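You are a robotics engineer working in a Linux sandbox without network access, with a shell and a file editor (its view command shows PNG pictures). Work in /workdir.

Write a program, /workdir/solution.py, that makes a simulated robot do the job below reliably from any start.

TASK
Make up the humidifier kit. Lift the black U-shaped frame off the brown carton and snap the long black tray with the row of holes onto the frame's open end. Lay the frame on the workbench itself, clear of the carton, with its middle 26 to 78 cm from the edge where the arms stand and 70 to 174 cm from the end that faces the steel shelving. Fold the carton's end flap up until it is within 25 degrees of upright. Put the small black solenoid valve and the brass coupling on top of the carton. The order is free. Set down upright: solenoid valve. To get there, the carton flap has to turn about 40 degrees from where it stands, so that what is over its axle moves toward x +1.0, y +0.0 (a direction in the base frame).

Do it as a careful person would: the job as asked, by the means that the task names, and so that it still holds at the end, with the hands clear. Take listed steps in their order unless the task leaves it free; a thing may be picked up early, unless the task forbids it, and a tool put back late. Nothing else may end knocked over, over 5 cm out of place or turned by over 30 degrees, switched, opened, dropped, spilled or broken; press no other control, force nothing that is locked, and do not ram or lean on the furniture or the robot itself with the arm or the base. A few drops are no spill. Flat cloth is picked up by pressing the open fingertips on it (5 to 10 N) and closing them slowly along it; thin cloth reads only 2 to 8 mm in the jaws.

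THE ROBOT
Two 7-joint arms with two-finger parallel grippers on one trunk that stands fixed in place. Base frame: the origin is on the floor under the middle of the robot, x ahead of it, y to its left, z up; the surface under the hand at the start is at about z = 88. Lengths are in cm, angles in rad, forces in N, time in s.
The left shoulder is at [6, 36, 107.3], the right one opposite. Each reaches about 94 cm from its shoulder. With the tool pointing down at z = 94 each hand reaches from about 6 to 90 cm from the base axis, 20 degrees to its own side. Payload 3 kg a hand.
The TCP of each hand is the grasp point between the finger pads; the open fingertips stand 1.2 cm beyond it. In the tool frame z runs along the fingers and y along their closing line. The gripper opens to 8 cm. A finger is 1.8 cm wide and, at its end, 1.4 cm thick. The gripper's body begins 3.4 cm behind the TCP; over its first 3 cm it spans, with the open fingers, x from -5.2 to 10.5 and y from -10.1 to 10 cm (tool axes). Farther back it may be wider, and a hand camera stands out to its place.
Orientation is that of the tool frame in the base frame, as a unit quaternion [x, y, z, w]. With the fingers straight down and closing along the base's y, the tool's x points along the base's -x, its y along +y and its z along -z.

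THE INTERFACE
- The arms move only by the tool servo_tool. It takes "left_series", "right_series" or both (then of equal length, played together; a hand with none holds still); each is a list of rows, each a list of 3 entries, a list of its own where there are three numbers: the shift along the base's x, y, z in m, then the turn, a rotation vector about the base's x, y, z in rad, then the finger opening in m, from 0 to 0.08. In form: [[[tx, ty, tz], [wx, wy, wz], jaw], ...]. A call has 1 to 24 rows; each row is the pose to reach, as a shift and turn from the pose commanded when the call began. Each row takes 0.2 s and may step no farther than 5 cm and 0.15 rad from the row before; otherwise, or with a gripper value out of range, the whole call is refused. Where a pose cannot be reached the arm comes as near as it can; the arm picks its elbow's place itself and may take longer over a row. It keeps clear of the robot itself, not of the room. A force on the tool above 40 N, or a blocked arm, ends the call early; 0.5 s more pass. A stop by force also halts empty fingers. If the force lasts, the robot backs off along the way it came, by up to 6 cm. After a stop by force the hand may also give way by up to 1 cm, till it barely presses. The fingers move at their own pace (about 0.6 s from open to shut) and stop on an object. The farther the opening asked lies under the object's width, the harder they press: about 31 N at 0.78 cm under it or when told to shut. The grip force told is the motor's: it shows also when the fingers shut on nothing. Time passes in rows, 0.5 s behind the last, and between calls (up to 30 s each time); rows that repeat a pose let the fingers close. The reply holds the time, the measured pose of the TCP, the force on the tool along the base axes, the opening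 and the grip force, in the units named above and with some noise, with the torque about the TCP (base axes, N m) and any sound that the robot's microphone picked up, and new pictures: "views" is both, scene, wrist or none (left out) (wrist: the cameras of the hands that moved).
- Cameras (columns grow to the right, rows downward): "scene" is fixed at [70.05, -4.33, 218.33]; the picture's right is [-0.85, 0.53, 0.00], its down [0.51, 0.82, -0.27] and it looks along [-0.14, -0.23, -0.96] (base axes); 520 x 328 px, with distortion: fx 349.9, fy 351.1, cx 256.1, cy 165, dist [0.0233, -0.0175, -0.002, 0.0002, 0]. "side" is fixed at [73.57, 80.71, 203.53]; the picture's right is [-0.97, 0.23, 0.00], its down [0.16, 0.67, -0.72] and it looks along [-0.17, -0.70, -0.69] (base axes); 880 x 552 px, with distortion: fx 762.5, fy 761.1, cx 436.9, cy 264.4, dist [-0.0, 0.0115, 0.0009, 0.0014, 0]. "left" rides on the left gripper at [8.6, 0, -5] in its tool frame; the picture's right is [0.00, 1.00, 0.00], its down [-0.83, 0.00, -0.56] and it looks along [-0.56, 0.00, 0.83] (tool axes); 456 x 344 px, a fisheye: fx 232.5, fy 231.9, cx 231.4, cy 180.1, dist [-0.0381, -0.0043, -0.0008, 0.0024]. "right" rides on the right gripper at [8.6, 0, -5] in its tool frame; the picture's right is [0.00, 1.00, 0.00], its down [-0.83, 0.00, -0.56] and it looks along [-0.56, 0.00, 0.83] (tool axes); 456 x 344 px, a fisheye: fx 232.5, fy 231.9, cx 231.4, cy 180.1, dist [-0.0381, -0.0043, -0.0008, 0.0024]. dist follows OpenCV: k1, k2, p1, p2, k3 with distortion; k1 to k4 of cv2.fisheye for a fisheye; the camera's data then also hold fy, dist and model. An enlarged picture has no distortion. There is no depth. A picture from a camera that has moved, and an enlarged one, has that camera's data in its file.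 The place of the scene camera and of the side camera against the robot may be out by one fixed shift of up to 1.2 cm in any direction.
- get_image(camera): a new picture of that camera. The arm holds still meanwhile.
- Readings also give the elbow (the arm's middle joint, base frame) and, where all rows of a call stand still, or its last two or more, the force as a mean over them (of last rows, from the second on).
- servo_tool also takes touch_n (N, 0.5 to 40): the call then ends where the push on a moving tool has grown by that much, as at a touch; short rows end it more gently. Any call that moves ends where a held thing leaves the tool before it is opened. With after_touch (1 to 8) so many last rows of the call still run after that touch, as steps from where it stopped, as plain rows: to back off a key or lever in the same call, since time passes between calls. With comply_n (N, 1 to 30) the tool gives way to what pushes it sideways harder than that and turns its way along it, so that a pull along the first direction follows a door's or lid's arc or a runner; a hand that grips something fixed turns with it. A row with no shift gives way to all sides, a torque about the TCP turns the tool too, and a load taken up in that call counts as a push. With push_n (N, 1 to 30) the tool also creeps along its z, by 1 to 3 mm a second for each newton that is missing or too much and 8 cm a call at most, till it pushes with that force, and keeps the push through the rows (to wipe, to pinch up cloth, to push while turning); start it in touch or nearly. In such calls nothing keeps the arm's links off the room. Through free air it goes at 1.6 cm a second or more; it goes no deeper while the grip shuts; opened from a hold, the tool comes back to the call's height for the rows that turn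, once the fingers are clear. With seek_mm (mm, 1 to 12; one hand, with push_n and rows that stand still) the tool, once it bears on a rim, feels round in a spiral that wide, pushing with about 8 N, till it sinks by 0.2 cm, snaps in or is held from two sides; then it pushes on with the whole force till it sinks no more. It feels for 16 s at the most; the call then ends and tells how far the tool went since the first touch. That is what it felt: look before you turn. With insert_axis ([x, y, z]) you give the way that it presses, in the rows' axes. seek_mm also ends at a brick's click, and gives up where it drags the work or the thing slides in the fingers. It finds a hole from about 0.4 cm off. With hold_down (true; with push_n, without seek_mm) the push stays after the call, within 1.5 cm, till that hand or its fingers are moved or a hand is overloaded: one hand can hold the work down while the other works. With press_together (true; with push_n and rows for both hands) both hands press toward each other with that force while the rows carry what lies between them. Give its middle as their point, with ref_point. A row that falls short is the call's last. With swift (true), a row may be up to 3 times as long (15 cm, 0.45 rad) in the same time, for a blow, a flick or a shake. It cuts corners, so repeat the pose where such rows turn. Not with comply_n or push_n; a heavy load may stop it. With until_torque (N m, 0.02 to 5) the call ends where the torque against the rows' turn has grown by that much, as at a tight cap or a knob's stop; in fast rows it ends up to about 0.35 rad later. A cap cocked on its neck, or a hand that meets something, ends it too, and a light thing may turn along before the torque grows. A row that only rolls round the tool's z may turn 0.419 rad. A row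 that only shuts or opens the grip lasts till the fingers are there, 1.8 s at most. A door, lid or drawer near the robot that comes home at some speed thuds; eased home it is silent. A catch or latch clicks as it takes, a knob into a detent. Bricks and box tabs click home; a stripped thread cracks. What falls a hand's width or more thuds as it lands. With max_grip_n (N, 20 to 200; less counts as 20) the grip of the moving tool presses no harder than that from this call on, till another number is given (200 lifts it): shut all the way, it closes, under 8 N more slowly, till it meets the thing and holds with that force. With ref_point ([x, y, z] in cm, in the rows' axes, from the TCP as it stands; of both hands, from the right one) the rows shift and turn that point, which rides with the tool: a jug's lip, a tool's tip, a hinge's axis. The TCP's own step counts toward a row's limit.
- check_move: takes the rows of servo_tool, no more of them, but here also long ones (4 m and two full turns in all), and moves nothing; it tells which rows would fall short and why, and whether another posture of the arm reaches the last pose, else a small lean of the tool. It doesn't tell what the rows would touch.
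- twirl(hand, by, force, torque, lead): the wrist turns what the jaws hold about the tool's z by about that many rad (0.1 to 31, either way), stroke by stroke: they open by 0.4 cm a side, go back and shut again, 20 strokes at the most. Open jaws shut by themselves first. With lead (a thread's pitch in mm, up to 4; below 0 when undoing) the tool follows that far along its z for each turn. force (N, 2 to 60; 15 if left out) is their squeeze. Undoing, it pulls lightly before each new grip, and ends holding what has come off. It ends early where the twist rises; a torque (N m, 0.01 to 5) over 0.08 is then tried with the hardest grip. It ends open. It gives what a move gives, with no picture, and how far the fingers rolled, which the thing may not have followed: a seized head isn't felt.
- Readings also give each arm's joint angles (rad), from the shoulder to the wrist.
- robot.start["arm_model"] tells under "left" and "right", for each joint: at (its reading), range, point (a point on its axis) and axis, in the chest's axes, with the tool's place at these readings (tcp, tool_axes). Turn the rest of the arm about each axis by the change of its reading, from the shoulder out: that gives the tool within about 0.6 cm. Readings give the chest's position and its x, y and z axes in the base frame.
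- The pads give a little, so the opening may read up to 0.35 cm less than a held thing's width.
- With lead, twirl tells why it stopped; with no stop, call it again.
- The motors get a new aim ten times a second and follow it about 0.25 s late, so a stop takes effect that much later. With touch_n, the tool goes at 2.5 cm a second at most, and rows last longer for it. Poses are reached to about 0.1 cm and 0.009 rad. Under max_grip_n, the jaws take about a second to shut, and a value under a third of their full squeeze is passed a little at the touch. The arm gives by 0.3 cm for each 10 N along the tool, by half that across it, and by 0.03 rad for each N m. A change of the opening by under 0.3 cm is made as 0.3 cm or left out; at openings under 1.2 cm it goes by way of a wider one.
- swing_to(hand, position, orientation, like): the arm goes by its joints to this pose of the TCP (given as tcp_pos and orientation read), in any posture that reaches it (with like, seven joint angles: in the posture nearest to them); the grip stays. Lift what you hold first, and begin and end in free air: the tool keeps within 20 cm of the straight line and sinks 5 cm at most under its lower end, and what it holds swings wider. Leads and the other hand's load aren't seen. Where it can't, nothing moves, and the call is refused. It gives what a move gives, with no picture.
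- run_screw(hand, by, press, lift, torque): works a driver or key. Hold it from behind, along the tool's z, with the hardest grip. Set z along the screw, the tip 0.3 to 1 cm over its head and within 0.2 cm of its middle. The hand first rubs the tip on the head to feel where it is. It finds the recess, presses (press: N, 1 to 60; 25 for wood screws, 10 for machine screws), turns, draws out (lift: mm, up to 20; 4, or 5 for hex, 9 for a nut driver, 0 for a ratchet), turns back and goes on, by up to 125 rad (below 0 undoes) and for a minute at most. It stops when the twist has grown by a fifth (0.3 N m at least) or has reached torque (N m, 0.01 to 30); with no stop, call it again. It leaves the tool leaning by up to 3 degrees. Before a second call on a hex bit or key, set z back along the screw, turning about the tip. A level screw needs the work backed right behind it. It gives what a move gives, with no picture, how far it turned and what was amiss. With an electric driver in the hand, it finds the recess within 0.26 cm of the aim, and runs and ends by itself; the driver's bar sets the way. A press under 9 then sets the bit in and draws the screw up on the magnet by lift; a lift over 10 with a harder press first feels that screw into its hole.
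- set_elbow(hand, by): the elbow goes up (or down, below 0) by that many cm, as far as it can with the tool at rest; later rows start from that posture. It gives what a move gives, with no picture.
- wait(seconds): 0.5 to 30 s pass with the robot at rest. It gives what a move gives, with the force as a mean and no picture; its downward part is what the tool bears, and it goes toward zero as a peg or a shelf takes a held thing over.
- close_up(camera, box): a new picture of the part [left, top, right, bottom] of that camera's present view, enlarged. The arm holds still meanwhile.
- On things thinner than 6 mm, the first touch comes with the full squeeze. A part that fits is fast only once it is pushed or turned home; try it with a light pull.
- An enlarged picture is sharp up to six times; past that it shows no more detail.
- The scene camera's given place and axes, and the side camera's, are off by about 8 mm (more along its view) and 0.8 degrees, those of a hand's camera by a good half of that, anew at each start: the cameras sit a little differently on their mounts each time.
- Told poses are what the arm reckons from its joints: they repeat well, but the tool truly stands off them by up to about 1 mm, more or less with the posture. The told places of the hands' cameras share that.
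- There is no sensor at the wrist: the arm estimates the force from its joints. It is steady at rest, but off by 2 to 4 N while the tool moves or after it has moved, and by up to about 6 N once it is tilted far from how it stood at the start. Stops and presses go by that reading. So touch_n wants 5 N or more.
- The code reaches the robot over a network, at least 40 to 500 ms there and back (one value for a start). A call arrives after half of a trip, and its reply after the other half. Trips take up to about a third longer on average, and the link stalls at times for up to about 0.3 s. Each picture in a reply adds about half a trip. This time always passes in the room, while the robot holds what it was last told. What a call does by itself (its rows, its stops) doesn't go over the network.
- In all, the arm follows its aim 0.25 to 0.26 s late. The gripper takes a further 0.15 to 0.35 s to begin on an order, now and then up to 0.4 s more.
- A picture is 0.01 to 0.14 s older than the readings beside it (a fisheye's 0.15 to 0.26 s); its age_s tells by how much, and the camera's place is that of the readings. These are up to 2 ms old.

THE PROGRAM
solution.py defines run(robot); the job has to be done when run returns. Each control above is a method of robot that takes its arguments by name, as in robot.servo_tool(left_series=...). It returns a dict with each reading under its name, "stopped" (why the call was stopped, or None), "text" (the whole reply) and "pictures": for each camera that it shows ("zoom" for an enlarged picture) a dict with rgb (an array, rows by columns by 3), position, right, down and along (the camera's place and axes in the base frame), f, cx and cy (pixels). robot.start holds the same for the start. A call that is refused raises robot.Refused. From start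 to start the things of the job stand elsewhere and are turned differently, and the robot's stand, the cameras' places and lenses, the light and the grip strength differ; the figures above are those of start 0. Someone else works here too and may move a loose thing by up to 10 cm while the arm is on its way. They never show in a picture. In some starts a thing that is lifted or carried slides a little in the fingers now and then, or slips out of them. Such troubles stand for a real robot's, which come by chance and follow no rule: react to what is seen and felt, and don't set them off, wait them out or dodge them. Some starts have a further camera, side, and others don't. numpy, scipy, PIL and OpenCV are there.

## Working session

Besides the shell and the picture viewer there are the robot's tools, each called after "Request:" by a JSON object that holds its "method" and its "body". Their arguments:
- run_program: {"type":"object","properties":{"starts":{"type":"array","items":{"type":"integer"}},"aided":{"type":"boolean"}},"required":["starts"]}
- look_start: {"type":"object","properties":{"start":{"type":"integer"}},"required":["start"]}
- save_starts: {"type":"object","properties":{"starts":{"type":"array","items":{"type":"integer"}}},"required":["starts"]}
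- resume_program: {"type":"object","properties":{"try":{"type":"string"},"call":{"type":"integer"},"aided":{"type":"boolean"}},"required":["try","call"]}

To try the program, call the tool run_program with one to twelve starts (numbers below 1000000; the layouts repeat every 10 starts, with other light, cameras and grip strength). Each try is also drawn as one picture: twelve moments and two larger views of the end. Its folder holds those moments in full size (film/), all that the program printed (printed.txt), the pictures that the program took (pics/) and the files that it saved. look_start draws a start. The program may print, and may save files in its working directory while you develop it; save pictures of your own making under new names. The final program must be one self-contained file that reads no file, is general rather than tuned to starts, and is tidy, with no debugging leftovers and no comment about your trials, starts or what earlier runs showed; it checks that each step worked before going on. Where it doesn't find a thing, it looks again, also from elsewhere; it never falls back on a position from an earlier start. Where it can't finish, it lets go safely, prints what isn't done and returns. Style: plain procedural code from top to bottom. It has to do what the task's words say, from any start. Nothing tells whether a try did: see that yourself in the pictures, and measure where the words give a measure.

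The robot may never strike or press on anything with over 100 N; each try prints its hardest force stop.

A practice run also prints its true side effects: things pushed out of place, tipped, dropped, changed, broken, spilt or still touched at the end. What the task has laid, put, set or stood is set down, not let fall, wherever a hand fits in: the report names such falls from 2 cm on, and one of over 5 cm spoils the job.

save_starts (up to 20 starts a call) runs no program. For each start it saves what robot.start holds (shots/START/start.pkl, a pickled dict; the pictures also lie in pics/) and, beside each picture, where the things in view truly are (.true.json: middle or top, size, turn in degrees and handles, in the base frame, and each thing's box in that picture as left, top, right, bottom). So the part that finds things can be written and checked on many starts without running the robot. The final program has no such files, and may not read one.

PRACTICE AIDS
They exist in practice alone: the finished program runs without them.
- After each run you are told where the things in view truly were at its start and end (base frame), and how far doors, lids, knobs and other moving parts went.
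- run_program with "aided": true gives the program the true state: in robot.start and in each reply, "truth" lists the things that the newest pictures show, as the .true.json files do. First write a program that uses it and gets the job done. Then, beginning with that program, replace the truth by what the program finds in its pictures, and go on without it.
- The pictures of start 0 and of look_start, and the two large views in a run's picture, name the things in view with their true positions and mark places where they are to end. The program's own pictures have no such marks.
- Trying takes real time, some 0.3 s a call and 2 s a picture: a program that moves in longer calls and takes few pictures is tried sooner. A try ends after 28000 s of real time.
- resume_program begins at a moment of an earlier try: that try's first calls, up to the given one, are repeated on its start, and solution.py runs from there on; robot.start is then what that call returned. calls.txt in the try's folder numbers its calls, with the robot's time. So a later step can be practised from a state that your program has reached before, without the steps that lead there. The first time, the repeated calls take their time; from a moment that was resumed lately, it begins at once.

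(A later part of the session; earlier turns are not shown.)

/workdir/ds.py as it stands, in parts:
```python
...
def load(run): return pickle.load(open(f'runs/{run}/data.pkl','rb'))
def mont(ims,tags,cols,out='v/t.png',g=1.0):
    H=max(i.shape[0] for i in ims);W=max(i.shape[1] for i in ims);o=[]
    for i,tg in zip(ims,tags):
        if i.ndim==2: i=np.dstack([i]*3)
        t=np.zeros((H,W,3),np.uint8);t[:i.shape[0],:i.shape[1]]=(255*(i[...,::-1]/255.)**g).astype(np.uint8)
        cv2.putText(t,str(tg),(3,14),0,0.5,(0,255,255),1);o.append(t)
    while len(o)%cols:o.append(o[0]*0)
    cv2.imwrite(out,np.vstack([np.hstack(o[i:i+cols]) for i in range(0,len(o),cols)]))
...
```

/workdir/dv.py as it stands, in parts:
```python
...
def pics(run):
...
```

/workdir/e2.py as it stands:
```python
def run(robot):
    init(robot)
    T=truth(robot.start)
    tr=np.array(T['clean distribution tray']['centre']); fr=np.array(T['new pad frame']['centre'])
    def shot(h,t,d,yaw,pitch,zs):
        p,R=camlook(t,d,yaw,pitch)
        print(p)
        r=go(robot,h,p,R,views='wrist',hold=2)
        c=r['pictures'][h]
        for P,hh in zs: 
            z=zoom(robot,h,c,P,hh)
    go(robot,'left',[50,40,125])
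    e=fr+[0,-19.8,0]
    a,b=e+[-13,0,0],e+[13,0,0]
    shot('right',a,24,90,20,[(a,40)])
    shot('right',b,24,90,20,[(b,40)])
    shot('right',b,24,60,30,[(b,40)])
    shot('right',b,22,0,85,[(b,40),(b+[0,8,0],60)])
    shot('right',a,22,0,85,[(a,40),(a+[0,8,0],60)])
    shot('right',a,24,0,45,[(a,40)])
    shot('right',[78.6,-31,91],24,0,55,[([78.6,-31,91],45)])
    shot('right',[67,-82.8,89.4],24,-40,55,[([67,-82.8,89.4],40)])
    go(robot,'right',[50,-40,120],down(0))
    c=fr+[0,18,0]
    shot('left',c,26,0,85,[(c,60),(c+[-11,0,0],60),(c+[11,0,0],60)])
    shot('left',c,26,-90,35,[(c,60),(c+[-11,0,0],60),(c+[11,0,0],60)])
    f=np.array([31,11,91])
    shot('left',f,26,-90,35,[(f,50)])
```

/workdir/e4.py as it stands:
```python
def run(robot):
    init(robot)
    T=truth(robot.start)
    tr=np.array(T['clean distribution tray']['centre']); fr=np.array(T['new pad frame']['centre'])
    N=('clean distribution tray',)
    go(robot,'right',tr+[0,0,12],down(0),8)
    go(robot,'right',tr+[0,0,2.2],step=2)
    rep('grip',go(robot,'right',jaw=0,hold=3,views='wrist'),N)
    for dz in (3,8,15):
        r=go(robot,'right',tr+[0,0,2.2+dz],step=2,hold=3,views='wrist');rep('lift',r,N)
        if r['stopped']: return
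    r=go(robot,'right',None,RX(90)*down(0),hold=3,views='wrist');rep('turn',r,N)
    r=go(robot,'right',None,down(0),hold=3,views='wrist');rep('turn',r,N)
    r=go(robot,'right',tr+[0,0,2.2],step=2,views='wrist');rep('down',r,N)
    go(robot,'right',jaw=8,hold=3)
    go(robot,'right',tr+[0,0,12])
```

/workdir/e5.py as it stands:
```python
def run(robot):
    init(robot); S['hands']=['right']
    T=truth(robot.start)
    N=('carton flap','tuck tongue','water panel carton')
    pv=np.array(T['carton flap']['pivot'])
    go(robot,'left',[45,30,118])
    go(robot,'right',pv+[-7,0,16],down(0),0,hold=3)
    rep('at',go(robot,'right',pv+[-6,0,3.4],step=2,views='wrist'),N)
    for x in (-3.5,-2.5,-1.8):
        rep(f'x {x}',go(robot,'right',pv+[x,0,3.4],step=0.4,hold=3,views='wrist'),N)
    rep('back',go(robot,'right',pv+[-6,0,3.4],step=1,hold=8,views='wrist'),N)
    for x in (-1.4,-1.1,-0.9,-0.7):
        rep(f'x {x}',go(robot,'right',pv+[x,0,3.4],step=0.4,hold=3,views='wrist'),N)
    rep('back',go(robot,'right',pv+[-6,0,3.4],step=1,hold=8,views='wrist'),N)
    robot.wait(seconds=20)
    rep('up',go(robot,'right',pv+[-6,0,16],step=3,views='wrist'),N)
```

```bash
cd /workdir && cat dv.py ds.py t10.py t13.py lib.py build.sh e7.py
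```

```text
import sys,pickle,time
exec(open('p1_models.py').read()+open('p2_vision.py').read())
from ds import load,mont
NAMES={'frame':'new pad frame','tray':'clean distribution tray','valve':'solenoid valve','coupling':'brass coupling','carton':'water panel carton'}
def pics(run):
    MOUNTS.clear();BENCH_COLOUR.clear()
    D=load(run);o={}
    D=[D[1],D[2]]+[D[0]]+D[3:]
    for d in D[:2]:
        learn_mount(develop(d['pic'],d['hand'],(d['tcp'],Rotation.from_quat(d['quat'])),8))
    for d in D:
        t=d['tag'];jaw=8
        if t in('framegrip','framelift'):jaw=3
        if t in('traygrip','trayturn'):jaw=4.5
        if t=='laid':jaw=6
        if t.endswith(' set') or t in('final','brass coupling','brass coupling2'):jaw=7
        p=develop(d['pic'],d['hand'],(d['tcp'],Rotation.from_quat(d['quat'])),jaw);p['truth']=d['truth'];p['tag']=t;o[t]=p
    return o
def tpose(p,n):
    t=p['truth'][NAMES[n]];c=np.array(t['centre'])
    if n=='frame': return c,turn('z',t['yaw']-180)
    if n=='carton': return c+[0,0,2.5],turn('z',t['yaw'])
    if n=='valve': R=turn('z',t['yaw']); return c-R.apply([0,0.5,2.95]),R
    return c,turn('z',t['yaw'])
def draw(p,things,k=2,crop=None,g=0.7):
    im=(255*(p['rgb']/255.)**g).astype(np.uint8)
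    im[np.isnan(p['maps'][...,0])]//=np.array([1,2,2],np.uint8)
    im=cv2.resize(im,None,fx=k,fy=k,interpolation=cv2.INTER_CUBIC)
    cam=lens(p)
    for n,ps in things.items():
        m=outline(p,cam,SHAPES[n],ps,{a:b for a,b in things.items() if a!=n})
        for (u,v),t in zip(pixels(p,cam,m[0]),m[2]):
            cv2.circle(im,(int(((u+.5)*k-.5)*8),int(((v+.5)*k-.5)*8)),6,[(0,255,0),(255,0,0),(0,255,255)][t],-1,shift=3)
    if crop is not None:
        u,v=(pixels(p,cam,np.array(crop[0],float))*k).astype(int);h=crop[1]
        im=cv2.copyMakeBorder(im,h,h,h,h,0)[v:v+2*h,u:u+2*h]
    return im
REST=(3,3,.02,.2,.2,20)
def show(ps): return np.round(ps[0],2).tolist(),np.round(ps[1].as_euler('xyz',degrees=True),2).tolist()
import pickle,cv2,numpy as np,sys
def load(run): return pickle.load(open(f'runs/{run}/data.pkl','rb'))
def mont(ims,tags,cols,out='v/t.png',g=1.0):
    H=max(i.shape[0] for i in ims);W=max(i.shape[1] for i in ims);o=[]
    for i,tg in zip(ims,tags):
        if i.ndim==2: i=np.dstack([i]*3)
        t=np.zeros((H,W,3),np.uint8);t[:i.shape[0],:i.shape[1]]=(255*(i[...,::-1]/255.)**g).astype(np.uint8)
        cv2.putText(t,str(tg),(3,14),0,0.5,(0,255,255),1);o.append(t)
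    while len(o)%cols:o.append(o[0]*0)
    cv2.imwrite(out,np.vstack([np.hstack(o[i:i+cols]) for i in range(0,len(o),cols)]))
if __name__=='__main__':
    D=load(sys.argv[1]); a,b=int(sys.argv[2]),int(sys.argv[3])
    mont([d['pic']['rgb'] for d in D[a:b]],[d['tag'] for d in D[a:b]],4)
from dv import *
for r in ['011_start0','011_start11','011_start12','011_start13','011_start15']:
    P=pics(r)
    for n,t,lev,rad in(('frame','survey_l',93,65),('tray','survey_r',88,65),('valve','survey_r',88,65),('coupling','survey_r',88,65),('tray','tray0',88,13),('frame','frame',93,13),('valve','solenoid valve',88,13),('coupling','brass coupling',88,13),('valve','solenoid valve set',93,13),('coupling','brass coupling set',93,13)):
        if t not in P: continue
        p=P[t]
        if NAMES[n] not in p['truth'] or (lev==93 and p['truth'][NAMES[n]]['centre'][2]<93): continue
        T=tpose(p,n);t0=time.time();G=guesses(p,n,lev,(62,-25) if rad>20 else T[0]+2,rad);t1=time.time()-t0
        o=[]
        for sc,g in G[:4]:
            f=fit([p],SHAPES[n],g,{},(2,2,.1,.5,.5,10),spans=(5,4,3,2,2));a=agreement(p,SHAPES[n],f,{})
            o.append(f"{np.linalg.norm(f[0]-T[0]):.1f}/{tilt(f):.0f}/{(heading(f)-heading(T)+90)%180-90:.0f}:{sc:.2f},{a[0]:.2f}")
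        print(r[9:],n,rad,round(t1,1),' '.join(o))
from dv import *
for r in ['011_start0','011_start11','011_start12','011_start13','011_start15']:
    P=pics(r)
    for t in('carton','carton2'):
        p=P[t];C=fit([p],SHAPES['carton'],tpose(p,'carton'),{'frame':tpose(p,'frame')},(1,1,.1,.3,.3,3),spans=(4,3,2,2))
        an=np.radians(np.arange(-5,70,.5));fold=np.c_[-17.4-4.55*np.sin(an),0*an,-4.9+4.55*np.cos(an)]
        pts=fold[:,None]+np.c_[np.zeros(19),np.arange(-9,10.),np.zeros(19)]
        v=[np.nanmean(sample(p['maps'],pixels(p,lens(p),at(C,(pts+(s,0,0)).reshape(-1,3)).reshape(pts.shape)))[...,2],1) for s in(.15,-.15)]
        d=v[0]-v[1];pk=[(float(np.degrees(an[i]).round(1)),round(float(d[i]),2)) for i in range(1,len(d)-1) if d[i]>=d[i-1] and d[i]>d[i+1] and d[i]>.15]
        print(r,t,show(C),np.round(C[0]-tpose(p,'carton')[0],2),pk,p['truth']['carton flap']['now'])
import numpy as np, cv2, pickle
from scipy.spatial.transform import Rotation as Rot
S={}
def note(r):
    S['r']=r
    if r.get('stopped'): print('STOPPED',r['stopped'][:90])
    return r
def pose(h):
    r=S['r']; return np.array(r[h+'_tcp_pos'],float), Rot.from_quat(r[h+'_orientation'])
def init(robot):
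    S['r']=robot.start
    S['cmd']={h:pose(h) for h in ('left','right')}
    S['jaw']={h:robot.start[h+'_width'] for h in ('left','right')}
def axes(z,x):
    z=np.array(z,float);z/=np.linalg.norm(z);x=np.array(x,float);x-=z*(x@z);x/=np.linalg.norm(x)
    return Rot.from_matrix(np.c_[x,np.cross(z,x),z])
def down(yaw):
    return Rot.from_euler('z',yaw,degrees=True)*Rot.from_quat([0,1,0,0])
def go(robot,h,p=None,R=None,jaw=None,step=4.0,astep=0.13,hold=1,**kw):
    p0,R0=S['cmd'][h]
    p=p0 if p is None else np.array(p,float); R=R0 if R is None else R
    jaw=S['jaw'][h] if jaw is None else jaw
    d=p-p0; w=(R*R0.inv()).as_rotvec()
    n=max(1,int(np.ceil(max(np.linalg.norm(d)/step,np.linalg.norm(w)/astep))))
    fr=[(i+1)/n for i in range(n)]+[1.0]*hold
    done=0
    while fr:
        part,fr=fr[:24],fr[24:]
        rows=[[list(d*(f-done)/100),list(w*(f-done)),jaw/100] for f in part]
        k=dict(kw)
        if fr: k.pop('views',None)
        r=note(robot.servo_tool(**{h+'_series':rows},**k))
        done=part[-1]
        S['jaw'][h]=jaw
        if r['stopped']:
            S['cmd']={k:pose(k) for k in ('left','right')}; return r
    S['cmd'][h]=(p,R)
    e=np.linalg.norm(pose(h)[0]-p)
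    if e>0.5: print('off',h,p,pose(h)[0])
    return r
def swing(robot,h,p,R,like=None):
    k={} if like is None else {'like':like}
    r=note(robot.swing_to(hand=h,position=[float(a) for a in p],orientation=[float(a) for a in R.as_quat()],**k))
    S['cmd'][h]=pose(h)
    return r
def truth(r):
    t=r['truth']
    return {o['name']:o for o in (t['things'] if isinstance(t,dict) else t)}
def proj(c,P):
    P=np.atleast_2d(np.array(P,float))-c['position']
    x,y,z=P@c['right'],P@c['down'],P@c['along']
    m=c.get('model')
    if m=='fisheye':
        r=np.hypot(x,y)+1e-9;t=np.arctan2(r,z);k=c['dist']
        td=t*(1+k[0]*t**2+k[1]*t**4+k[2]*t**6+k[3]*t**8);u,v=x*td/r,y*td/r
    else:
        u,v=x/z,y/z
        if m=='radial':
            k1,k2,p1,p2,k3=c['dist'];r2=u*u+v*v;g=1+k1*r2+k2*r2*r2+k3*r2**3
            u,v=u*g+2*p1*u*v+p2*(r2+2*u*u),v*g+p1*(r2+2*v*v)+2*p2*u*v
    return np.c_[c['cx']+c['f']*u,c['cy']+c.get('fy',c['f'])*v]
def zoom(robot,cam,c,P,half):
    u,v=proj(c,P)[0]
    H,W=c['rgb'].shape[:2]
    hw,hh=half,half*0.75
    u=min(max(u,hw),W-hw);v=min(max(v,hh),H-hh)
    r=robot.close_up(camera=cam,box=[int(u-hw),int(v-hh),int(u+hw),int(v+hh)])
    return r['pictures']['zoom']
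def camlook(target,dist,yaw,pitch):
    # camera looks at target; yaw = heading of view (deg), pitch below the horizontal
    a=Rot.from_euler('z',yaw,degrees=True)*Rot.from_euler('y',pitch-55.8,degrees=True)*Rot.from_quat([0,1,0,0])
    along=a.apply([-0.5625,0,0.8268])
    return np.array(target)-dist*along-a.apply([8.6,0,-5]),a
def rep(tag,r,names=('new pad frame','clean distribution tray')):
    s=f"{tag} t={r['time']}"
    for h in S.get('hands',('left','right')):
        s+=f" | {h[0]} {r[h+'_tcp_pos']} F{r.get(h+'_mean force',r[h+'_wrist_force'])} T{r[h+'_torque']} w{r[h+'_width']} g{r[h+'_grasp_force']}"
    print(s)
    known=('time','left_','right_','chest','left joints','right joints')
    for l in r['text'].split('\n'):
        if not l.startswith(known): print('    >',l)
    if 'truth' in r and r.get('pictures'):
        T=truth(r)
        for n in names:
            if n in T: print('     ',n,{k:v for k,v in T[n].items() if k not in('name','size','moves','axis','shut_open')})
def RX(a): return Rot.from_euler('x',a,degrees=True)
#!/bin/bash
cat lib.py $1 > solution.py
D=[]
def RZ(a): return Rot.from_euler('z',a,degrees=True)
def RY(a): return Rot.from_euler('y',a,degrees=True)
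def keep(tag,r,h):
    D.append(dict(tag=tag,hand=h,pic=r['pictures'][h],truth=truth(r),tcp=pose(h)[0],quat=pose(h)[1].as_quat()))
    return truth(r)
def view(robot,tag,h,t,d,R):
    along=R.apply([-0.5625,0,0.8268])
    p=np.array(t,float)-d*along-R.apply([8.6,0,-5])
    r=go(robot,h,p,R,views='wrist',hold=3)
    return keep(tag,r,h)
def run(robot):
    try: job(robot)
    finally: pickle.dump(D,open('data.pkl','wb'))
def job(robot):
    init(robot)
    go(robot,'right',pose('right')[0]*[1,1,0]+[0,0,122]); go(robot,'left',pose('left')[0]*[1,1,0]+[0,0,122])
    T=view(robot,'survey_l2','left',[70,50,88],50,RY(15)*down(0))
    T.update(view(robot,'survey_r','right',[58,-50,88],50,RY(22)*down(0)))
    T.update(view(robot,'survey_l','left',[62,5,88],50,RY(18)*down(0)))
    go(robot,'left',[40,40,122],down(0))
    pv=np.array(T['carton flap']['pivot']); ca=np.array(T['water panel carton']['centre'])
    view(robot,'carton','right',ca+[-8,0,2.5],32,RY(10)*down(0))
    go(robot,'right',pv+[-7,0,16],down(0),0,hold=1)
    go(robot,'right',pv+[-6,0,3.4],step=2)
    go(robot,'right',pv+[-1.9,0,3.4],step=0.4,hold=2)
    go(robot,'right',pv+[-5,0,3.4],step=1)
    go(robot,'right',pv+[-5,0,16],jaw=8)
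    T.update(view(robot,'carton2','right',ca+[-8,0,2.5],32,RY(10)*down(0)))
    print('flap',T['carton flap']['now'],np.array(T['water panel carton']['centre'])-ca)
    tr=np.array(T['clean distribution tray']['centre'])
    T.update(view(robot,'tray90','right',tr,24,RZ(80)*RY(15)*down(0)))
    T.update(view(robot,'tray-90','right',tr,24,RZ(-80)*RY(15)*down(0)))
    T.update(view(robot,'tray0','right',tr,26,RY(25)*down(0)))
    fr=np.array(T['new pad frame']['centre'])
    T.update(view(robot,'frame','left',fr+[0,8,0],30,RY(25)*down(0)))
    fr=np.array(T['new pad frame']['centre'])
    g=fr+[0,17.2,2.45]
    go(robot,'left',g+[0,0,8],down(0),6)
    go(robot,'left',g,step=2)
    keep('framegrip',go(robot,'left',jaw=0,hold=3,views='wrist'),'left')
    r=go(robot,'left',g+[0,0,6],step=1,hold=3,views='wrist');keep('framelift',r,'left')
    if r['stopped']: rep('frame lost',r); return
    e=fr+[0,-19.8,6]
    view(robot,'air0','right',e+[0,3,0],26,RY(25)*down(0))
    view(robot,'air35','right',e+[0,1,0],26,RX(35)*RY(25)*down(0))
    T.update(view(robot,'air65','right',e+[0,1,0],26,RX(65)*RY(25)*down(0)))
    T.update(view(robot,'tray0b','right',tr,26,RY(25)*down(0)))
    tr=np.array(T['clean distribution tray']['centre'])
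    go(robot,'right',tr+[0,0,9],down(0),8)
    go(robot,'right',tr+[0,0,0.4],step=1.5)
    keep('traygrip',go(robot,'right',jaw=0,hold=3,views='wrist'),'right')
    r=go(robot,'right',[tr[0],e[1]-9,e[2]],step=2,hold=1)
    if not r['stopped']: r=go(robot,'right',e+[0,-7,0],RX(90)*down(0),hold=3,views='both')
    if r['stopped']: rep('tray lost',go(robot,'right',None,hold=5,views='both')); return
    keep('trayturn',r,'right')
    T=truth(r); f=np.array(T['new pad frame']['centre']); t=np.array(T['clean distribution tray']['centre'])
    print('in hand',t-pose('right')[0],T['clean distribution tray'],T['new pad frame'])
    base=np.array(r['left_tcp_pos'])+[0,0,-2.4]
    e=f+(f-base)*19.8/17.2; e[1]=f[1]-19.8
    e+=np.array(r['right_tcp_pos'])-t
    L=pose('left')[0];ok=False
    for d in (-1.6,-1.2,-0.8,-0.4,0,1.0,1.8):
        r=go(robot,'right',e+[0,d,0],step=0.5,hold=1)
        if pose('left')[0][1]-L[1]>0.04:
            print('BLOCKED',d);return
    for d in np.arange(2.3,6,0.3):
        F=(r['left_wrist_force'][1],r['right_wrist_force'][1])
        r=go(robot,'right',e+[0,d,0],step=0.3,hold=1)
        if r['stopped'] or 'snap' in r['text']: break
    print('snap','snap' in r['text'],d,F,r['right_wrist_force'][1])
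    go(robot,'right',e+[0,2.3,0],step=0.5,hold=1)
    go(robot,'right',jaw=8,hold=3)
    keep('snapped',go(robot,'right',e+[0,-10,0],step=2,views='wrist',hold=2),'right')
    view(robot,'joined','right',e+[0,3,0],26,RY(25)*down(0))
    go(robot,'right',[45,-50,120],down(0))
    G=np.array([ca[0]+35,ca[1]+22,88+5.3])
    r=go(robot,'left',[G[0],G[1],g[2]+4],step=2)
    if r['stopped']: rep('frame lost',go(robot,'right',None,hold=5,views='both')); return
    r=go(robot,'left',G+[0,0,1.5],step=2)
    r=go(robot,'left',G+[0,0,0.1],step=0.4,views='wrist');rep('laid',r)
    go(robot,'left',jaw=6,hold=3)
    go(robot,'left',G+[0,0,10])
    T.update(view(robot,'laid','left',G+[-3,-15,-3],40,down(0)))
    go(robot,'left',[40,40,122],down(0))
    T.update(view(robot,'survey_r2','right',[58,-50,88],50,RY(22)*down(0)))
    for name,h,off in (('solenoid valve',4.2,[4,-4]),('brass coupling',1.6,[-5,-4])):
        c=np.array(T[name]['centre'])
        yaw=np.degrees(np.arctan2(c[1]+36,c[0]-6))
        T.update(view(robot,name,'right',c,20,RZ(yaw)*RY(15)*down(0)))
        c=np.array(T[name]['centre']); y=T[name]['yaw']+90
        y=(y-yaw+90)%180-90+yaw
        T.update(view(robot,name+'2','right',c,16,down(y)))
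        c[2]=88+h
        go(robot,'right',c+[0,0,7],down(y),7.5)
        go(robot,'right',c,step=1.5)
        r=go(robot,'right',jaw=0,hold=3,max_grip_n=25,views='wrist');keep(name+' grip',r,'right')
        print(name,r['right_width'],r['right_grasp_force'])
        r=go(robot,'right',c+[0,0,9],step=2)
        P=np.r_[ca[:2]+off,93+h]
        if not r['stopped']: r=go(robot,'right',P+[0,0,4],down(0),step=3,views='wrist')
        if r['stopped']: rep(name+' lost',go(robot,'right',None,hold=5,views='both'),[name]); return
        print('in hand',np.array(keep(name+' held',r,'right')[name]['centre'])-pose('right')[0],truth(r)[name])
        go(robot,'right',P+[0,0,0.05],step=0.7,hold=2)
        go(robot,'right',jaw=7,hold=3)
        go(robot,'right',P+[0,0,9],step=2)
        T.update(view(robot,name+' set','right',P,22,RY(15)*down(0)))
        print(T[name])
    view(robot,'final','right',ca+[0,0,2.5],38,RY(20)*down(0))
```

View /workdir/start0/pics/000_side.png

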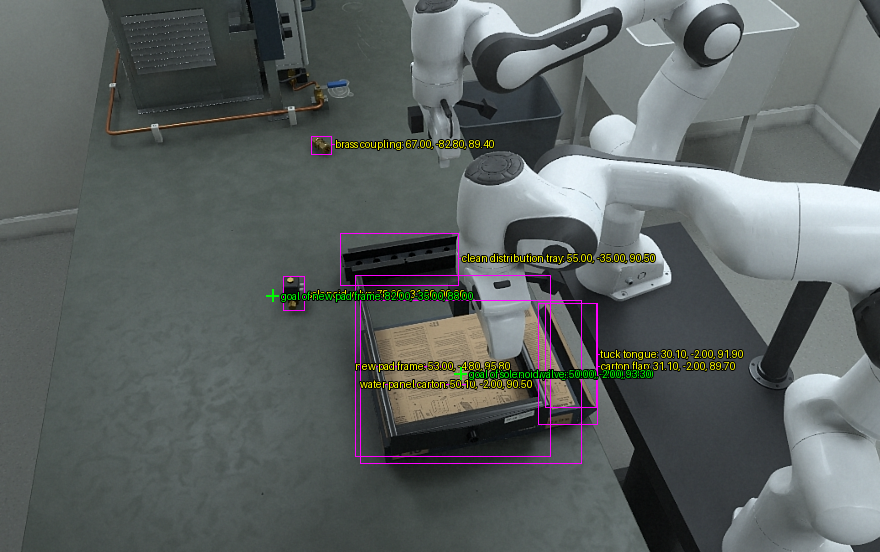

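```bash
cd /workdir && ls runs runs/011_start0 shots/0 shots/0/pics && python3 -c "
import json,glob
for f in sorted(glob.glob('shots/5/pics/*scene*.true.json')):
    t=json.load(open(f))
    t=t['things'] if isinstance(t,dict) else t
    for o in t: print(o)
"
```

```text
runs:
002_start0
003_start0
004_start0
005_start0
005_start1
005_start2
005_start3
006_start1
007_start1
008_start0
009_start3
010_start3
011_start0
011_start11
011_start12
011_start13
011_start14
011_start15
012_start0

runs/011_start0:
calls.txt
data.pkl
film
film.png
pics
printed.txt
solution.py

shots/0:
pics
start.pkl

shots/0/pics:
000_left.json
000_left.png
000_left.true.json
000_right.json
000_right.png
000_right.true.json
000_scene.json
000_scene.png
000_scene.true.json
000_side.json
000_side.png
000_side.true.json
{'name': 'new pad frame', 'centre': [48.0, 5.2, 95.8], 'size': [27.2, 5.7, 39.6], 'yaw': 180.0, 'tilt': 90, 'foot_top_z': [93.0, 98.7], 'box': [221, 52, 290, 139]}
{'name': 'grey workbench', 'top': [77.0, -25.0, 88.0], 'size': [104.0, 52.0], 'yaw': -90.0}
{'name': 'carton flap', 'centre': [26.1, 8.0, 89.7], 'moves': 'turns', 'axis': [0.0, -1.0, 0.0], 'pivot': [27.7, 8.0, 88.1], 'now': 45.0, 'shut_open': [0.0, 170.0], 'box': [204, 62, 218, 116]}
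{'name': 'brass coupling', 'centre': [41.2, -72.7, 89.4], 'size': [5.2, 3.1, 2.7], 'yaw': -113.0, 'tilt': 0, 'foot_top_z': [88.0, 90.7], 'box': [212, 260, 224, 275]}
{'name': 'water panel carton', 'centre': [45.1, 8.0, 90.5], 'size': [34.6, 26.4, 5.0], 'yaw': 0.0, 'tilt': 0, 'foot_top_z': [88.0, 93.0], 'box': [211, 61, 291, 125]}
{'name': 'solenoid valve', 'centre': [51.8, -34.1, 90.9], 'size': [6.8, 4.0, 5.9], 'yaw': 6.0, 'tilt': 0, 'foot_top_z': [88.0, 93.9], 'box': [246, 175, 262, 185]}
{'name': 'clean distribution tray', 'centre': [50.0, -25.0, 90.5], 'size': [26.4, 7.1, 5.0], 'yaw': 0.0, 'tilt': 0, 'foot_top_z': [88.0, 93.0], 'box': [223, 149, 282, 170]}
```

```bash
cd /workdir && grep -n -i "pull" e*.py | head; for r in 006_start1 007_start1 008_start0 009_start3 010_start3; do echo == $r; grep -i -E "pull|snap" runs/$r/printed.txt | cut -c1-260 | head -14; done; echo; cat runs/011_start14/printed.txt | cut -c1-300 | tail -20
```

```text
e6.py:42:    rep('pull',go(robot,'right',e+[0,1.7,0],step=0.5,hold=3,views='scene'))
== 006_start1
== 007_start1
    > heard: snap
== 008_start0
== 009_start3
== 010_start3
    > heard: snap
pull t=112.5 | l [47.97, 12.17, 104.28] F[0.2, -5.92, -1.26] T[0.0, -0.04, 0.15] w3.02 g41.9 | r [48.01, -22.92, 102.03] F[0.39, 7.23, -2.86] T[-0.07, -0.29, 0.17] w4.49 g42.2

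Traceback (most recent call last):
  File "solution.py", line 99, in run
    try: job(robot)
         ~~~^^^^^^^
  File "solution.py", line 103, in job
    go(robot,'right',pose('right')[0]*[1,1,0]+[0,0,122]); go(robot,'left',pose('left')[0]*[1,1,0]+[0,0,122])
    ~~^^^^^^^^^^^^^^^^^^^^^^^^^^^^^^^^^^^^^^^^^^^^^^^^^^
  File "solution.py", line 32, in go
    r=note(robot.servo_tool(**{h+'_series':rows},**k))
           ~~~~~~~~~~~~~~~~^^^^^^^^^^^^^^^^^^^^^^^^^^
Refused: 0.0801 is not a number from 0 to 0.08
```

```bash
cd /workdir && for r in 011_start0 011_start11 011_start12 011_start13 011_start15; do echo == $r; grep -E "STOPPED|lost|snap|in hand|tilt" runs/$r/printed.txt | cut -c1-330 | head -8; done; cat runs/012_start0/printed.txt | cut -c1-250 | head -30
```

```text
== 011_start0
in hand [-0.03  0.44 -0.02] {'name': 'clean distribution tray', 'centre': [53.5, -31.2, 101.8], 'size': [26.4, 7.1, 5.0], 'yaw': 0.0, 'tilt': 90, 'foot_top_z': [98.2, 105.4]} {'name': 'new pad frame', 'centre': [53.6, -4.7, 101.8], 'size': [27.2, 5.7, 39.6], 'yaw': -180.0, 'tilt': 90, 'foot_top_z': [98.9, 104.8]}
snap True 3.799999999999999 (15.5, -16.4) -18.5
      new pad frame {'centre': [83.3, 2.4, 91.3], 'yaw': 180.0, 'tilt': 89, 'foot_top_z': [88.2, 94.4]}
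      clean distribution tray {'centre': [83.3, -15.1, 91.5], 'yaw': 0.0, 'tilt': 89, 'foot_top_z': [87.9, 95.1]}
STOPPED stopped in row 1 (right hand): the force on the tool passed its limit at 40 N (the reading
in hand [ 25.76 -15.39 -11.31] {'name': 'solenoid valve', 'centre': [79.7, -21.5, 89.7], 'size': [6.8, 4.0, 5.9], 'yaw': 100.0, 'tilt': 70, 'foot_top_z': [86.8, 92.5]}
{'name': 'solenoid valve', 'centre': [79.7, -21.5, 89.7], 'size': [6.8, 4.0, 5.9], 'yaw': 100.0, 'tilt': 70, 'foot_top_z': [86.8, 92.5]}
in hand [ 22.69 -82.87  -9.69] {'name': 'brass coupling', 'centre': [66.6, -83.1, 89.4], 'size': [5.2, 3.1, 2.7], 'yaw': 124.0, 'tilt': 0, 'foot_top_z': [88.0, 90.7]}
== 011_start11
in hand [-0.12  0.4   0.02] {'name': 'clean distribution tray', 'centre': [48.4, -31.2, 101.8], 'size': [26.4, 7.1, 5.0], 'yaw': 0.0, 'tilt': 90, 'foot_top_z': [98.2, 105.3]} {'name': 'new pad frame', 'centre': [48.5, -4.7, 101.8], 'size': [27.2, 5.7, 39.6], 'yaw': -180.0, 'tilt': 90, 'foot_top_z': [98.9, 104.7]}
snap True 3.499999999999999 (12.6, -13.2) -15.1
      new pad frame {'centre': [80.2, 2.9, 91.3], 'yaw': -180.0, 'tilt': 89, 'foot_top_z': [88.2, 94.4]}
      clean distribution tray {'centre': [80.2, -14.6, 91.5], 'yaw': 0.0, 'tilt': 89, 'foot_top_z': [87.9, 95.1]}
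STOPPED stopped in row 6 (right hand): the held thing left the tool; the commanded pose is now the
solenoid valve lost t=135.6 | l [40.02, 39.98, 122.01] F[0.16, -0.05, 0.05] T[0.02, 0.0, 0.06] w6.05 g0.0 | r [63.48, -21.14, 101.24] F[0.12, 0.17, -0.05] T[0.03, -0.02, 0.0] w0.0 g0.0
      solenoid valve {'centre': [87.6, -22.6, 89.7], 'yaw': -84.0, 'tilt': 70, 'foot_top_z': [86.8, 92.5]}
== 011_start12
in hand [-0.03  0.44 -0.04] {'name': 'clean distribution tray', 'centre': [48.6, -31.2, 101.8], 'size': [26.4, 7.1, 5.0], 'yaw': 0.0, 'tilt': 90, 'foot_top_z': [98.3, 105.4]} {'name': 'new pad frame', 'centre': [48.6, -4.7, 101.8], 'size': [27.2, 5.7, 39.6], 'yaw': 180.0, 'tilt': 90, 'foot_top_z': [98.9, 104.8]}
snap True 3.499999999999999 (11.9, -13.4) -16.7
      new pad frame {'centre': [80.1, 2.8, 91.3], 'yaw': 180.0, 'tilt': 89, 'foot_top_z': [88.1, 94.4]}
      clean distribution tray {'centre': [80.1, -14.8, 91.5], 'yaw': 0.0, 'tilt': 89, 'foot_top_z': [87.9, 95.1]}
in hand [-0.08  0.06 -1.25] {'name': 'solenoid valve', 'centre': [49.0, -5.9, 99.9], 'size': [6.8, 4.0, 5.9], 'yaw': -90.0, 'tilt': 0, 'foot_top_z': [96.9, 102.9]}
{'name': 'solenoid valve', 'centre': [49.1, -5.9, 95.9], 'size': [6.8, 4.0, 5.9], 'yaw': -90.0, 'tilt': 0, 'foot_top_z': [93.0, 98.9]}
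in hand [ 0.09  0.02 -0.29] {'name': 'brass coupling', 'centre': [40.2, -5.9, 98.3], 'size': [5.2, 3.1, 2.7], 'yaw': 90.0, 'tilt': 0, 'foot_top_z': [97.0, 99.7]}
{'name': 'brass coupling', 'centre': [40.2, -5.9, 94.4], 'size': [5.2, 3.1, 2.7], 'yaw': 90.0, 'tilt': 0, 'foot_top_z': [93.0, 95.7]}
== 011_start13
in hand [-0.03  0.49  0.03] {'name': 'clean distribution tray', 'centre': [48.5, -31.1, 101.8], 'size': [26.4, 7.1, 5.0], 'yaw': 0.0, 'tilt': 90, 'foot_top_z': [98.2, 105.4]} {'name': 'new pad frame', 'centre': [48.5, -4.7, 100.9], 'size': [27.2, 5.7, 39.6], 'yaw': -180.0, 'tilt': 91, 'foot_top_z': [97.6, 104.1]}
== 011_start15
STOPPED stopped in row 16 (right hand): the force on the tool passed its limit at 40 N (the readin
tray lost t=85.1 | l [48.59, 22.43, 104.27] F[1.05, 0.53, -3.45] T[0.21, 0.02, 0.06] w3.01 g41.1 | r [48.64, -21.61, 102.12] F[-1.08, -1.09, -0.36] T[0.05, -0.07, -0.29] w4.5 g41.3
      new pad frame {'centre': [48.5, 5.2, 102.0], 'yaw': 180.0, 'tilt': 90, 'foot_top_z': [99.0, 105.0]}
      clean distribution tray {'centre': [48.7, -21.2, 102.1], 'yaw': 0.0, 'tilt': 89, 'foot_top_z': [98.5, 105.8]}
{'at': [0.0014, -0.44558, 0.05498, 2.18533, 0.02251, 1.40185, 0.048], 'range': [[-2.86234, 2.86234], [-1.72788, 1.72788], [-2.86234, 2.86234], [0.10472, 3.03687], [-2.86234, 2.86234], [-0.57596, 3.12414], [-3.64774, 2.07694]], 'point': [[6.0, -36.0, 
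ok {'stopped': None, 'text': 'every row is in reach', 'every row is in reach': ''}
far {'stopped': None, 'text': 'right hand would fall short: row 1 (row 1: the arm is stretched; short by 12.9 cm and 0.0 rad; no clear posture reaches the last pose from here)', 'right hand would fall short': 'row 1 (row 1: the arm is stretched; shor
yaw170 {'stopped': None, 'text': 'every row is in reach', 'every row is in reach': ''}
yaw-170 {'stopped': None, 'text': 'every row is in reach', 'every row is in reach': ''}
other hand {'stopped': None, 'text': 'right hand would fall short: row 1 (row 1: the arm would meet the other arm; short by 8.4 cm and 0.0 rad; no clear posture reaches the last pose from here)', 'right hand would fall short': 'row 1 (row 1: the arm 
off right [ 90. -50. 110.] [ 81.37 -46.58 112.02]
time: 3.3
left_tcp_pos: [51.2, 11.63, 120.29]
left_orientation: [0.0, 1.0, 0.0, 0.0]
left_wrist_force: [-0.6, -0.7, 0.8]
left_torque: [-0.08, -0.16, 0.0]
left_width: 8.0
left_grasp_force: 0.1
left_joint angles: [0.389, -0.155, 0.098, 1.906, 0.016, 1.389, 0.482]
left_elbow: [8.69, 34.0, 139.8]
right_tcp_pos: [81.37, -46.58, 112.02]
right_orientation: [0.001, 1.0, -0.001, 0.001]
right_wrist_force: [0.2, -0.9, 0.3]
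right_torque: [0.07, 0.03, -0.04]
right_width: 8.0
right_grasp_force: 0.1
right_joint angles: [-0.134, 0.995, -0.021, 0.393, 0.017, 1.752, -0.141]
right_elbow: [36.7, -40.29, 117.61]
right hand out of reach, approached as far as the arm can: row 10 (row 10: the arm is stretched; short by 1.8 cm and 0.0 rad)
right joints allow a turn about the tool's z of: [2.269, -3.491]
chest position: [-0.01, 0.01, 107.32]
chest axes: [[1.0, 0.0, -0.0001], [0.0, 1.0, 0.0], [0.0001, 0.0, 1.0]]
[81.33, -46.57, 112.06] ['stopped', 'text', 'time', 'left_tcp_pos', 'left_orientation', 'left_wrist_force', 'left_mean force', 'left_torque', 'left_width', 'left_grasp_force', 'left_joint angles', 'left_elbow', 'right_tcp_pos', 'right_orientation', '
[77.27, -46.59, 112.03] [0.001, 1.0, -0.001, 0.0]
```

```bash
cd /workdir && grep -n -E "17\.|2\.45|g=" e2.py e3.py e4.py e5.py e6.py | cut -c1-200; for r in 004_start0 005_start0 005_start1 006_start1 007_start1 008_start0 009_start3; do echo == $r; grep -E "^(grip|lift|held|closed)|frame \{" runs/$r/printed.txt | cut -c1-230 | head -6; done
```

```text
e3.py:5:    g=fr+[0,17.2,2.45]
e3.py:21:    e=f+(f-base)*19.8/17.2; e[1]=f[1]-19.8
e6.py:5:    g=fr+[0,17.2,2.45]
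e6.py:23:    e=f+(f-base)*19.8/17.2; e[1]=f[1]-19.8
== 004_start0
grip t=5.2 | l [52.99, 12.4, 98.27] F[-0.66, 0.08, -0.01] T[-0.13, -0.03, -0.08] w3.04 g30.7 | r [47.77, -33.14, 120.32] F[0.54, -0.58, 0.09] T[0.04, 0.08, 0.0] w8.0 g0.0
      new pad frame {'centre': [53.0, -4.8, 95.8], 'yaw': 180.0, 'tilt': 90, 'foot_top_z': [93.0, 98.7]}
lift t=8.3 | l [53.02, 12.43, 107.22] F[-0.18, 0.71, -1.12] T[0.17, -0.03, 0.04] w3.04 g31.2 | r [47.78, -33.13, 120.31] F[0.54, -0.66, 0.07] T[0.04, 0.08, 0.0] w8.0 g0.0
      new pad frame {'centre': [53.0, -4.7, 104.7], 'yaw': 180.0, 'tilt': 90, 'foot_top_z': [101.7, 107.7]}
      new pad frame {'centre': [53.0, -4.7, 104.7], 'yaw': 180.0, 'tilt': 90, 'foot_top_z': [101.8, 107.7]}
grip t=13.8 | l [53.0, 12.44, 107.24] F[-1.23, 1.49, -0.71] T[0.19, -0.21, 0.09] w3.04 g30.9 | r [55.05, -34.97, 92.65] F[1.21, 0.52, 0.82] T[-0.06, 0.07, 0.04] w7.04 g30.9
== 005_start0
grip t=5.6 | l [51.18, 11.63, 120.28] F[-0.12, -0.39, 1.14] T[0.04, -0.12, -0.01] w8.0 g0.1 | r [55.01, -34.99, 92.66] F[-0.8, -0.75, 1.07] T[0.11, -0.16, 0.0] w7.04 g31.0
lift t=7.2 | l [51.19, 11.63, 120.28] F[-0.2, -0.37, 1.56] T[0.05, -0.11, 0.05] w8.0 g0.0 | r [54.99, -35.0, 95.67] F[-1.48, -0.85, 0.06] T[0.25, -0.15, 0.01] w7.04 g30.8
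lift t=9.1 | l [51.19, 11.62, 120.28] F[-0.24, 0.21, 1.15] T[0.08, -0.08, 0.09] w8.0 g0.1 | r [54.99, -34.99, 100.67] F[-1.34, -1.0, -0.94] T[0.16, -0.1, 0.01] w7.04 g31.2
lift t=11.1 | l [51.19, 11.62, 120.28] F[0.0, -0.15, 1.14] T[0.01, -0.07, -0.01] w8.0 g0.1 | r [54.98, -34.99, 107.67] F[-0.03, -0.84, -2.05] T[0.02, 0.04, 0.07] w7.04 g31.4
== 005_start1
grip t=5.4 | l [63.64, 14.94, 111.87] F[1.07, 0.64, -0.94] T[-0.28, 0.0, 0.0] w8.01 g0.0 | r [50.03, -34.95, 92.66] F[-1.5, -1.07, 1.33] T[0.31, 0.05, 0.14] w7.02 g36.2
lift t=7.1 | l [63.64, 14.94, 111.87] F[1.25, 0.0, -2.09] T[-0.25, -0.16, 0.02] w8.01 g0.0 | r [49.95, -34.96, 95.72] F[0.2, -1.67, -1.77] T[0.35, 0.04, -0.09] w7.02 g35.7
lift t=8.9 | l [63.64, 14.94, 111.87] F[0.49, 1.99, -2.66] T[-0.45, -0.08, 0.05] w8.01 g0.0 | r [50.02, -34.96, 100.71] F[0.61, -0.71, -1.67] T[0.22, -0.04, -0.12] w7.02 g35.4
lift t=11.0 | l [63.64, 14.93, 111.87] F[1.07, 1.86, -2.09] T[-0.31, -0.06, 0.06] w8.01 g0.1 | r [50.02, -34.97, 107.64] F[-0.04, -0.12, -1.28] T[0.16, 0.2, 0.07] w7.02 g35.6
== 006_start1
lift t=8.4 | l [47.97, 12.41, 107.23] F[0.65, -0.07, -3.41] T[0.21, -0.13, -0.11] w3.02 g36.0 | r [43.63, -30.14, 118.21] F[-0.2, -1.06, 0.85] T[0.23, -0.04, -0.03] w8.01 g0.1
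      new pad frame {'centre': [48.1, -4.8, 104.9], 'yaw': -180.0, 'tilt': 90, 'foot_top_z': [102.0, 107.9]}
      new pad frame {'centre': [48.1, -4.7, 105.0], 'yaw': -180.0, 'tilt': 90, 'foot_top_z': [102.0, 107.9]}
      new pad frame {'centre': [48.1, -4.8, 105.0], 'yaw': -180.0, 'tilt': 90, 'foot_top_z': [102.0, 107.9]}
      new pad frame {'centre': [48.1, -4.5, 104.9], 'yaw': -180.0, 'tilt': 90, 'foot_top_z': [102.0, 107.8]}
      new pad frame {'centre': [48.2, -3.9, 104.8], 'yaw': -180.0, 'tilt': 90, 'foot_top_z': [101.9, 107.8]}
== 007_start1
lift t=8.4 | l [47.97, 12.41, 107.23] F[0.65, -0.07, -3.41] T[0.21, -0.13, -0.11] w3.02 g36.0 | r [43.63, -30.14, 118.21] F[-0.2, -1.06, 0.85] T[0.23, -0.04, -0.03] w8.01 g0.1
      new pad frame {'centre': [48.1, -4.8, 104.9], 'yaw': -180.0, 'tilt': 90, 'foot_top_z': [102.0, 107.9]}
      new pad frame {'centre': [48.1, -4.7, 105.0], 'yaw': -180.0, 'tilt': 90, 'foot_top_z': [102.0, 107.9]}
grip t=15.0 | l [47.98, 12.42, 107.25] F[0.89, -1.54, -4.63] T[0.4, -0.23, 0.01] w3.02 g36.3 | r [50.02, -34.98, 90.2] F[-1.52, -1.08, 1.52] T[0.27, -0.14, 0.09] w4.78 g36.3
      new pad frame {'centre': [48.1, -4.8, 105.0], 'yaw': -180.0, 'tilt': 90, 'foot_top_z': [102.0, 107.9]}
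      new pad frame {'centre': [48.1, -4.8, 105.0], 'yaw': -180.0, 'tilt': 90, 'foot_top_z': [102.0, 107.9]}
== 008_start0
== 009_start3
grip t=18.7 | l [47.99, 12.37, 104.24] F[1.56, -0.3, -2.16] T[0.14, 0.11, 0.04] w3.02 g42.0 | r [50.02, -35.02, 90.84] F[-1.8, -0.53, 0.29] T[0.09, -0.11, 0.11] w4.49 g42.0
      new pad frame {'centre': [48.0, -4.8, 101.8], 'yaw': 180.0, 'tilt': 90, 'foot_top_z': [98.8, 104.7]}
      new pad frame {'centre': [48.2, -3.5, 101.8], 'yaw': -180.0, 'tilt': 90, 'foot_top_z': [98.9, 104.8]}
      new pad frame {'centre': [48.2, -3.5, 101.9], 'yaw': -180.0, 'tilt': 90, 'foot_top_z': [98.9, 104.8]}
      new pad frame {'centre': [48.2, -3.4, 101.8], 'yaw': -180.0, 'tilt': 90, 'foot_top_z': [98.8, 104.8]}
      new pad frame {'centre': [48.2, -3.4, 101.9], 'yaw': -180.0, 'tilt': 90, 'foot_top_z': [98.9, 104.8]}
```

```bash
cd /workdir && cat > t14.py <<'E'
from dv import *
P=pics('011_start12')
print(list(P))
ts=['frame','framegrip','framelift','air0','traygrip','trayturn','laid','solenoid valve held','brass coupling held']
mont([P[t]['rgb'] for t in ts],ts,3,g=0.7)
E
python3 t14.py
```

```text
['survey_r', 'survey_l', 'survey_l2', 'carton', 'carton2', 'tray90', 'tray-90', 'tray0', 'frame', 'framegrip', 'framelift', 'air0', 'air35', 'air65', 'tray0b', 'traygrip', 'trayturn', 'snapped', 'joined', 'laid', 'survey_r2', 'solenoid valve', 'solenoid valve2', 'solenoid valve grip', 'solenoid valve held', 'solenoid valve set', 'brass coupling', 'brass coupling2', 'brass coupling grip', 'brass coupling held', 'brass coupling set', 'final']
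```

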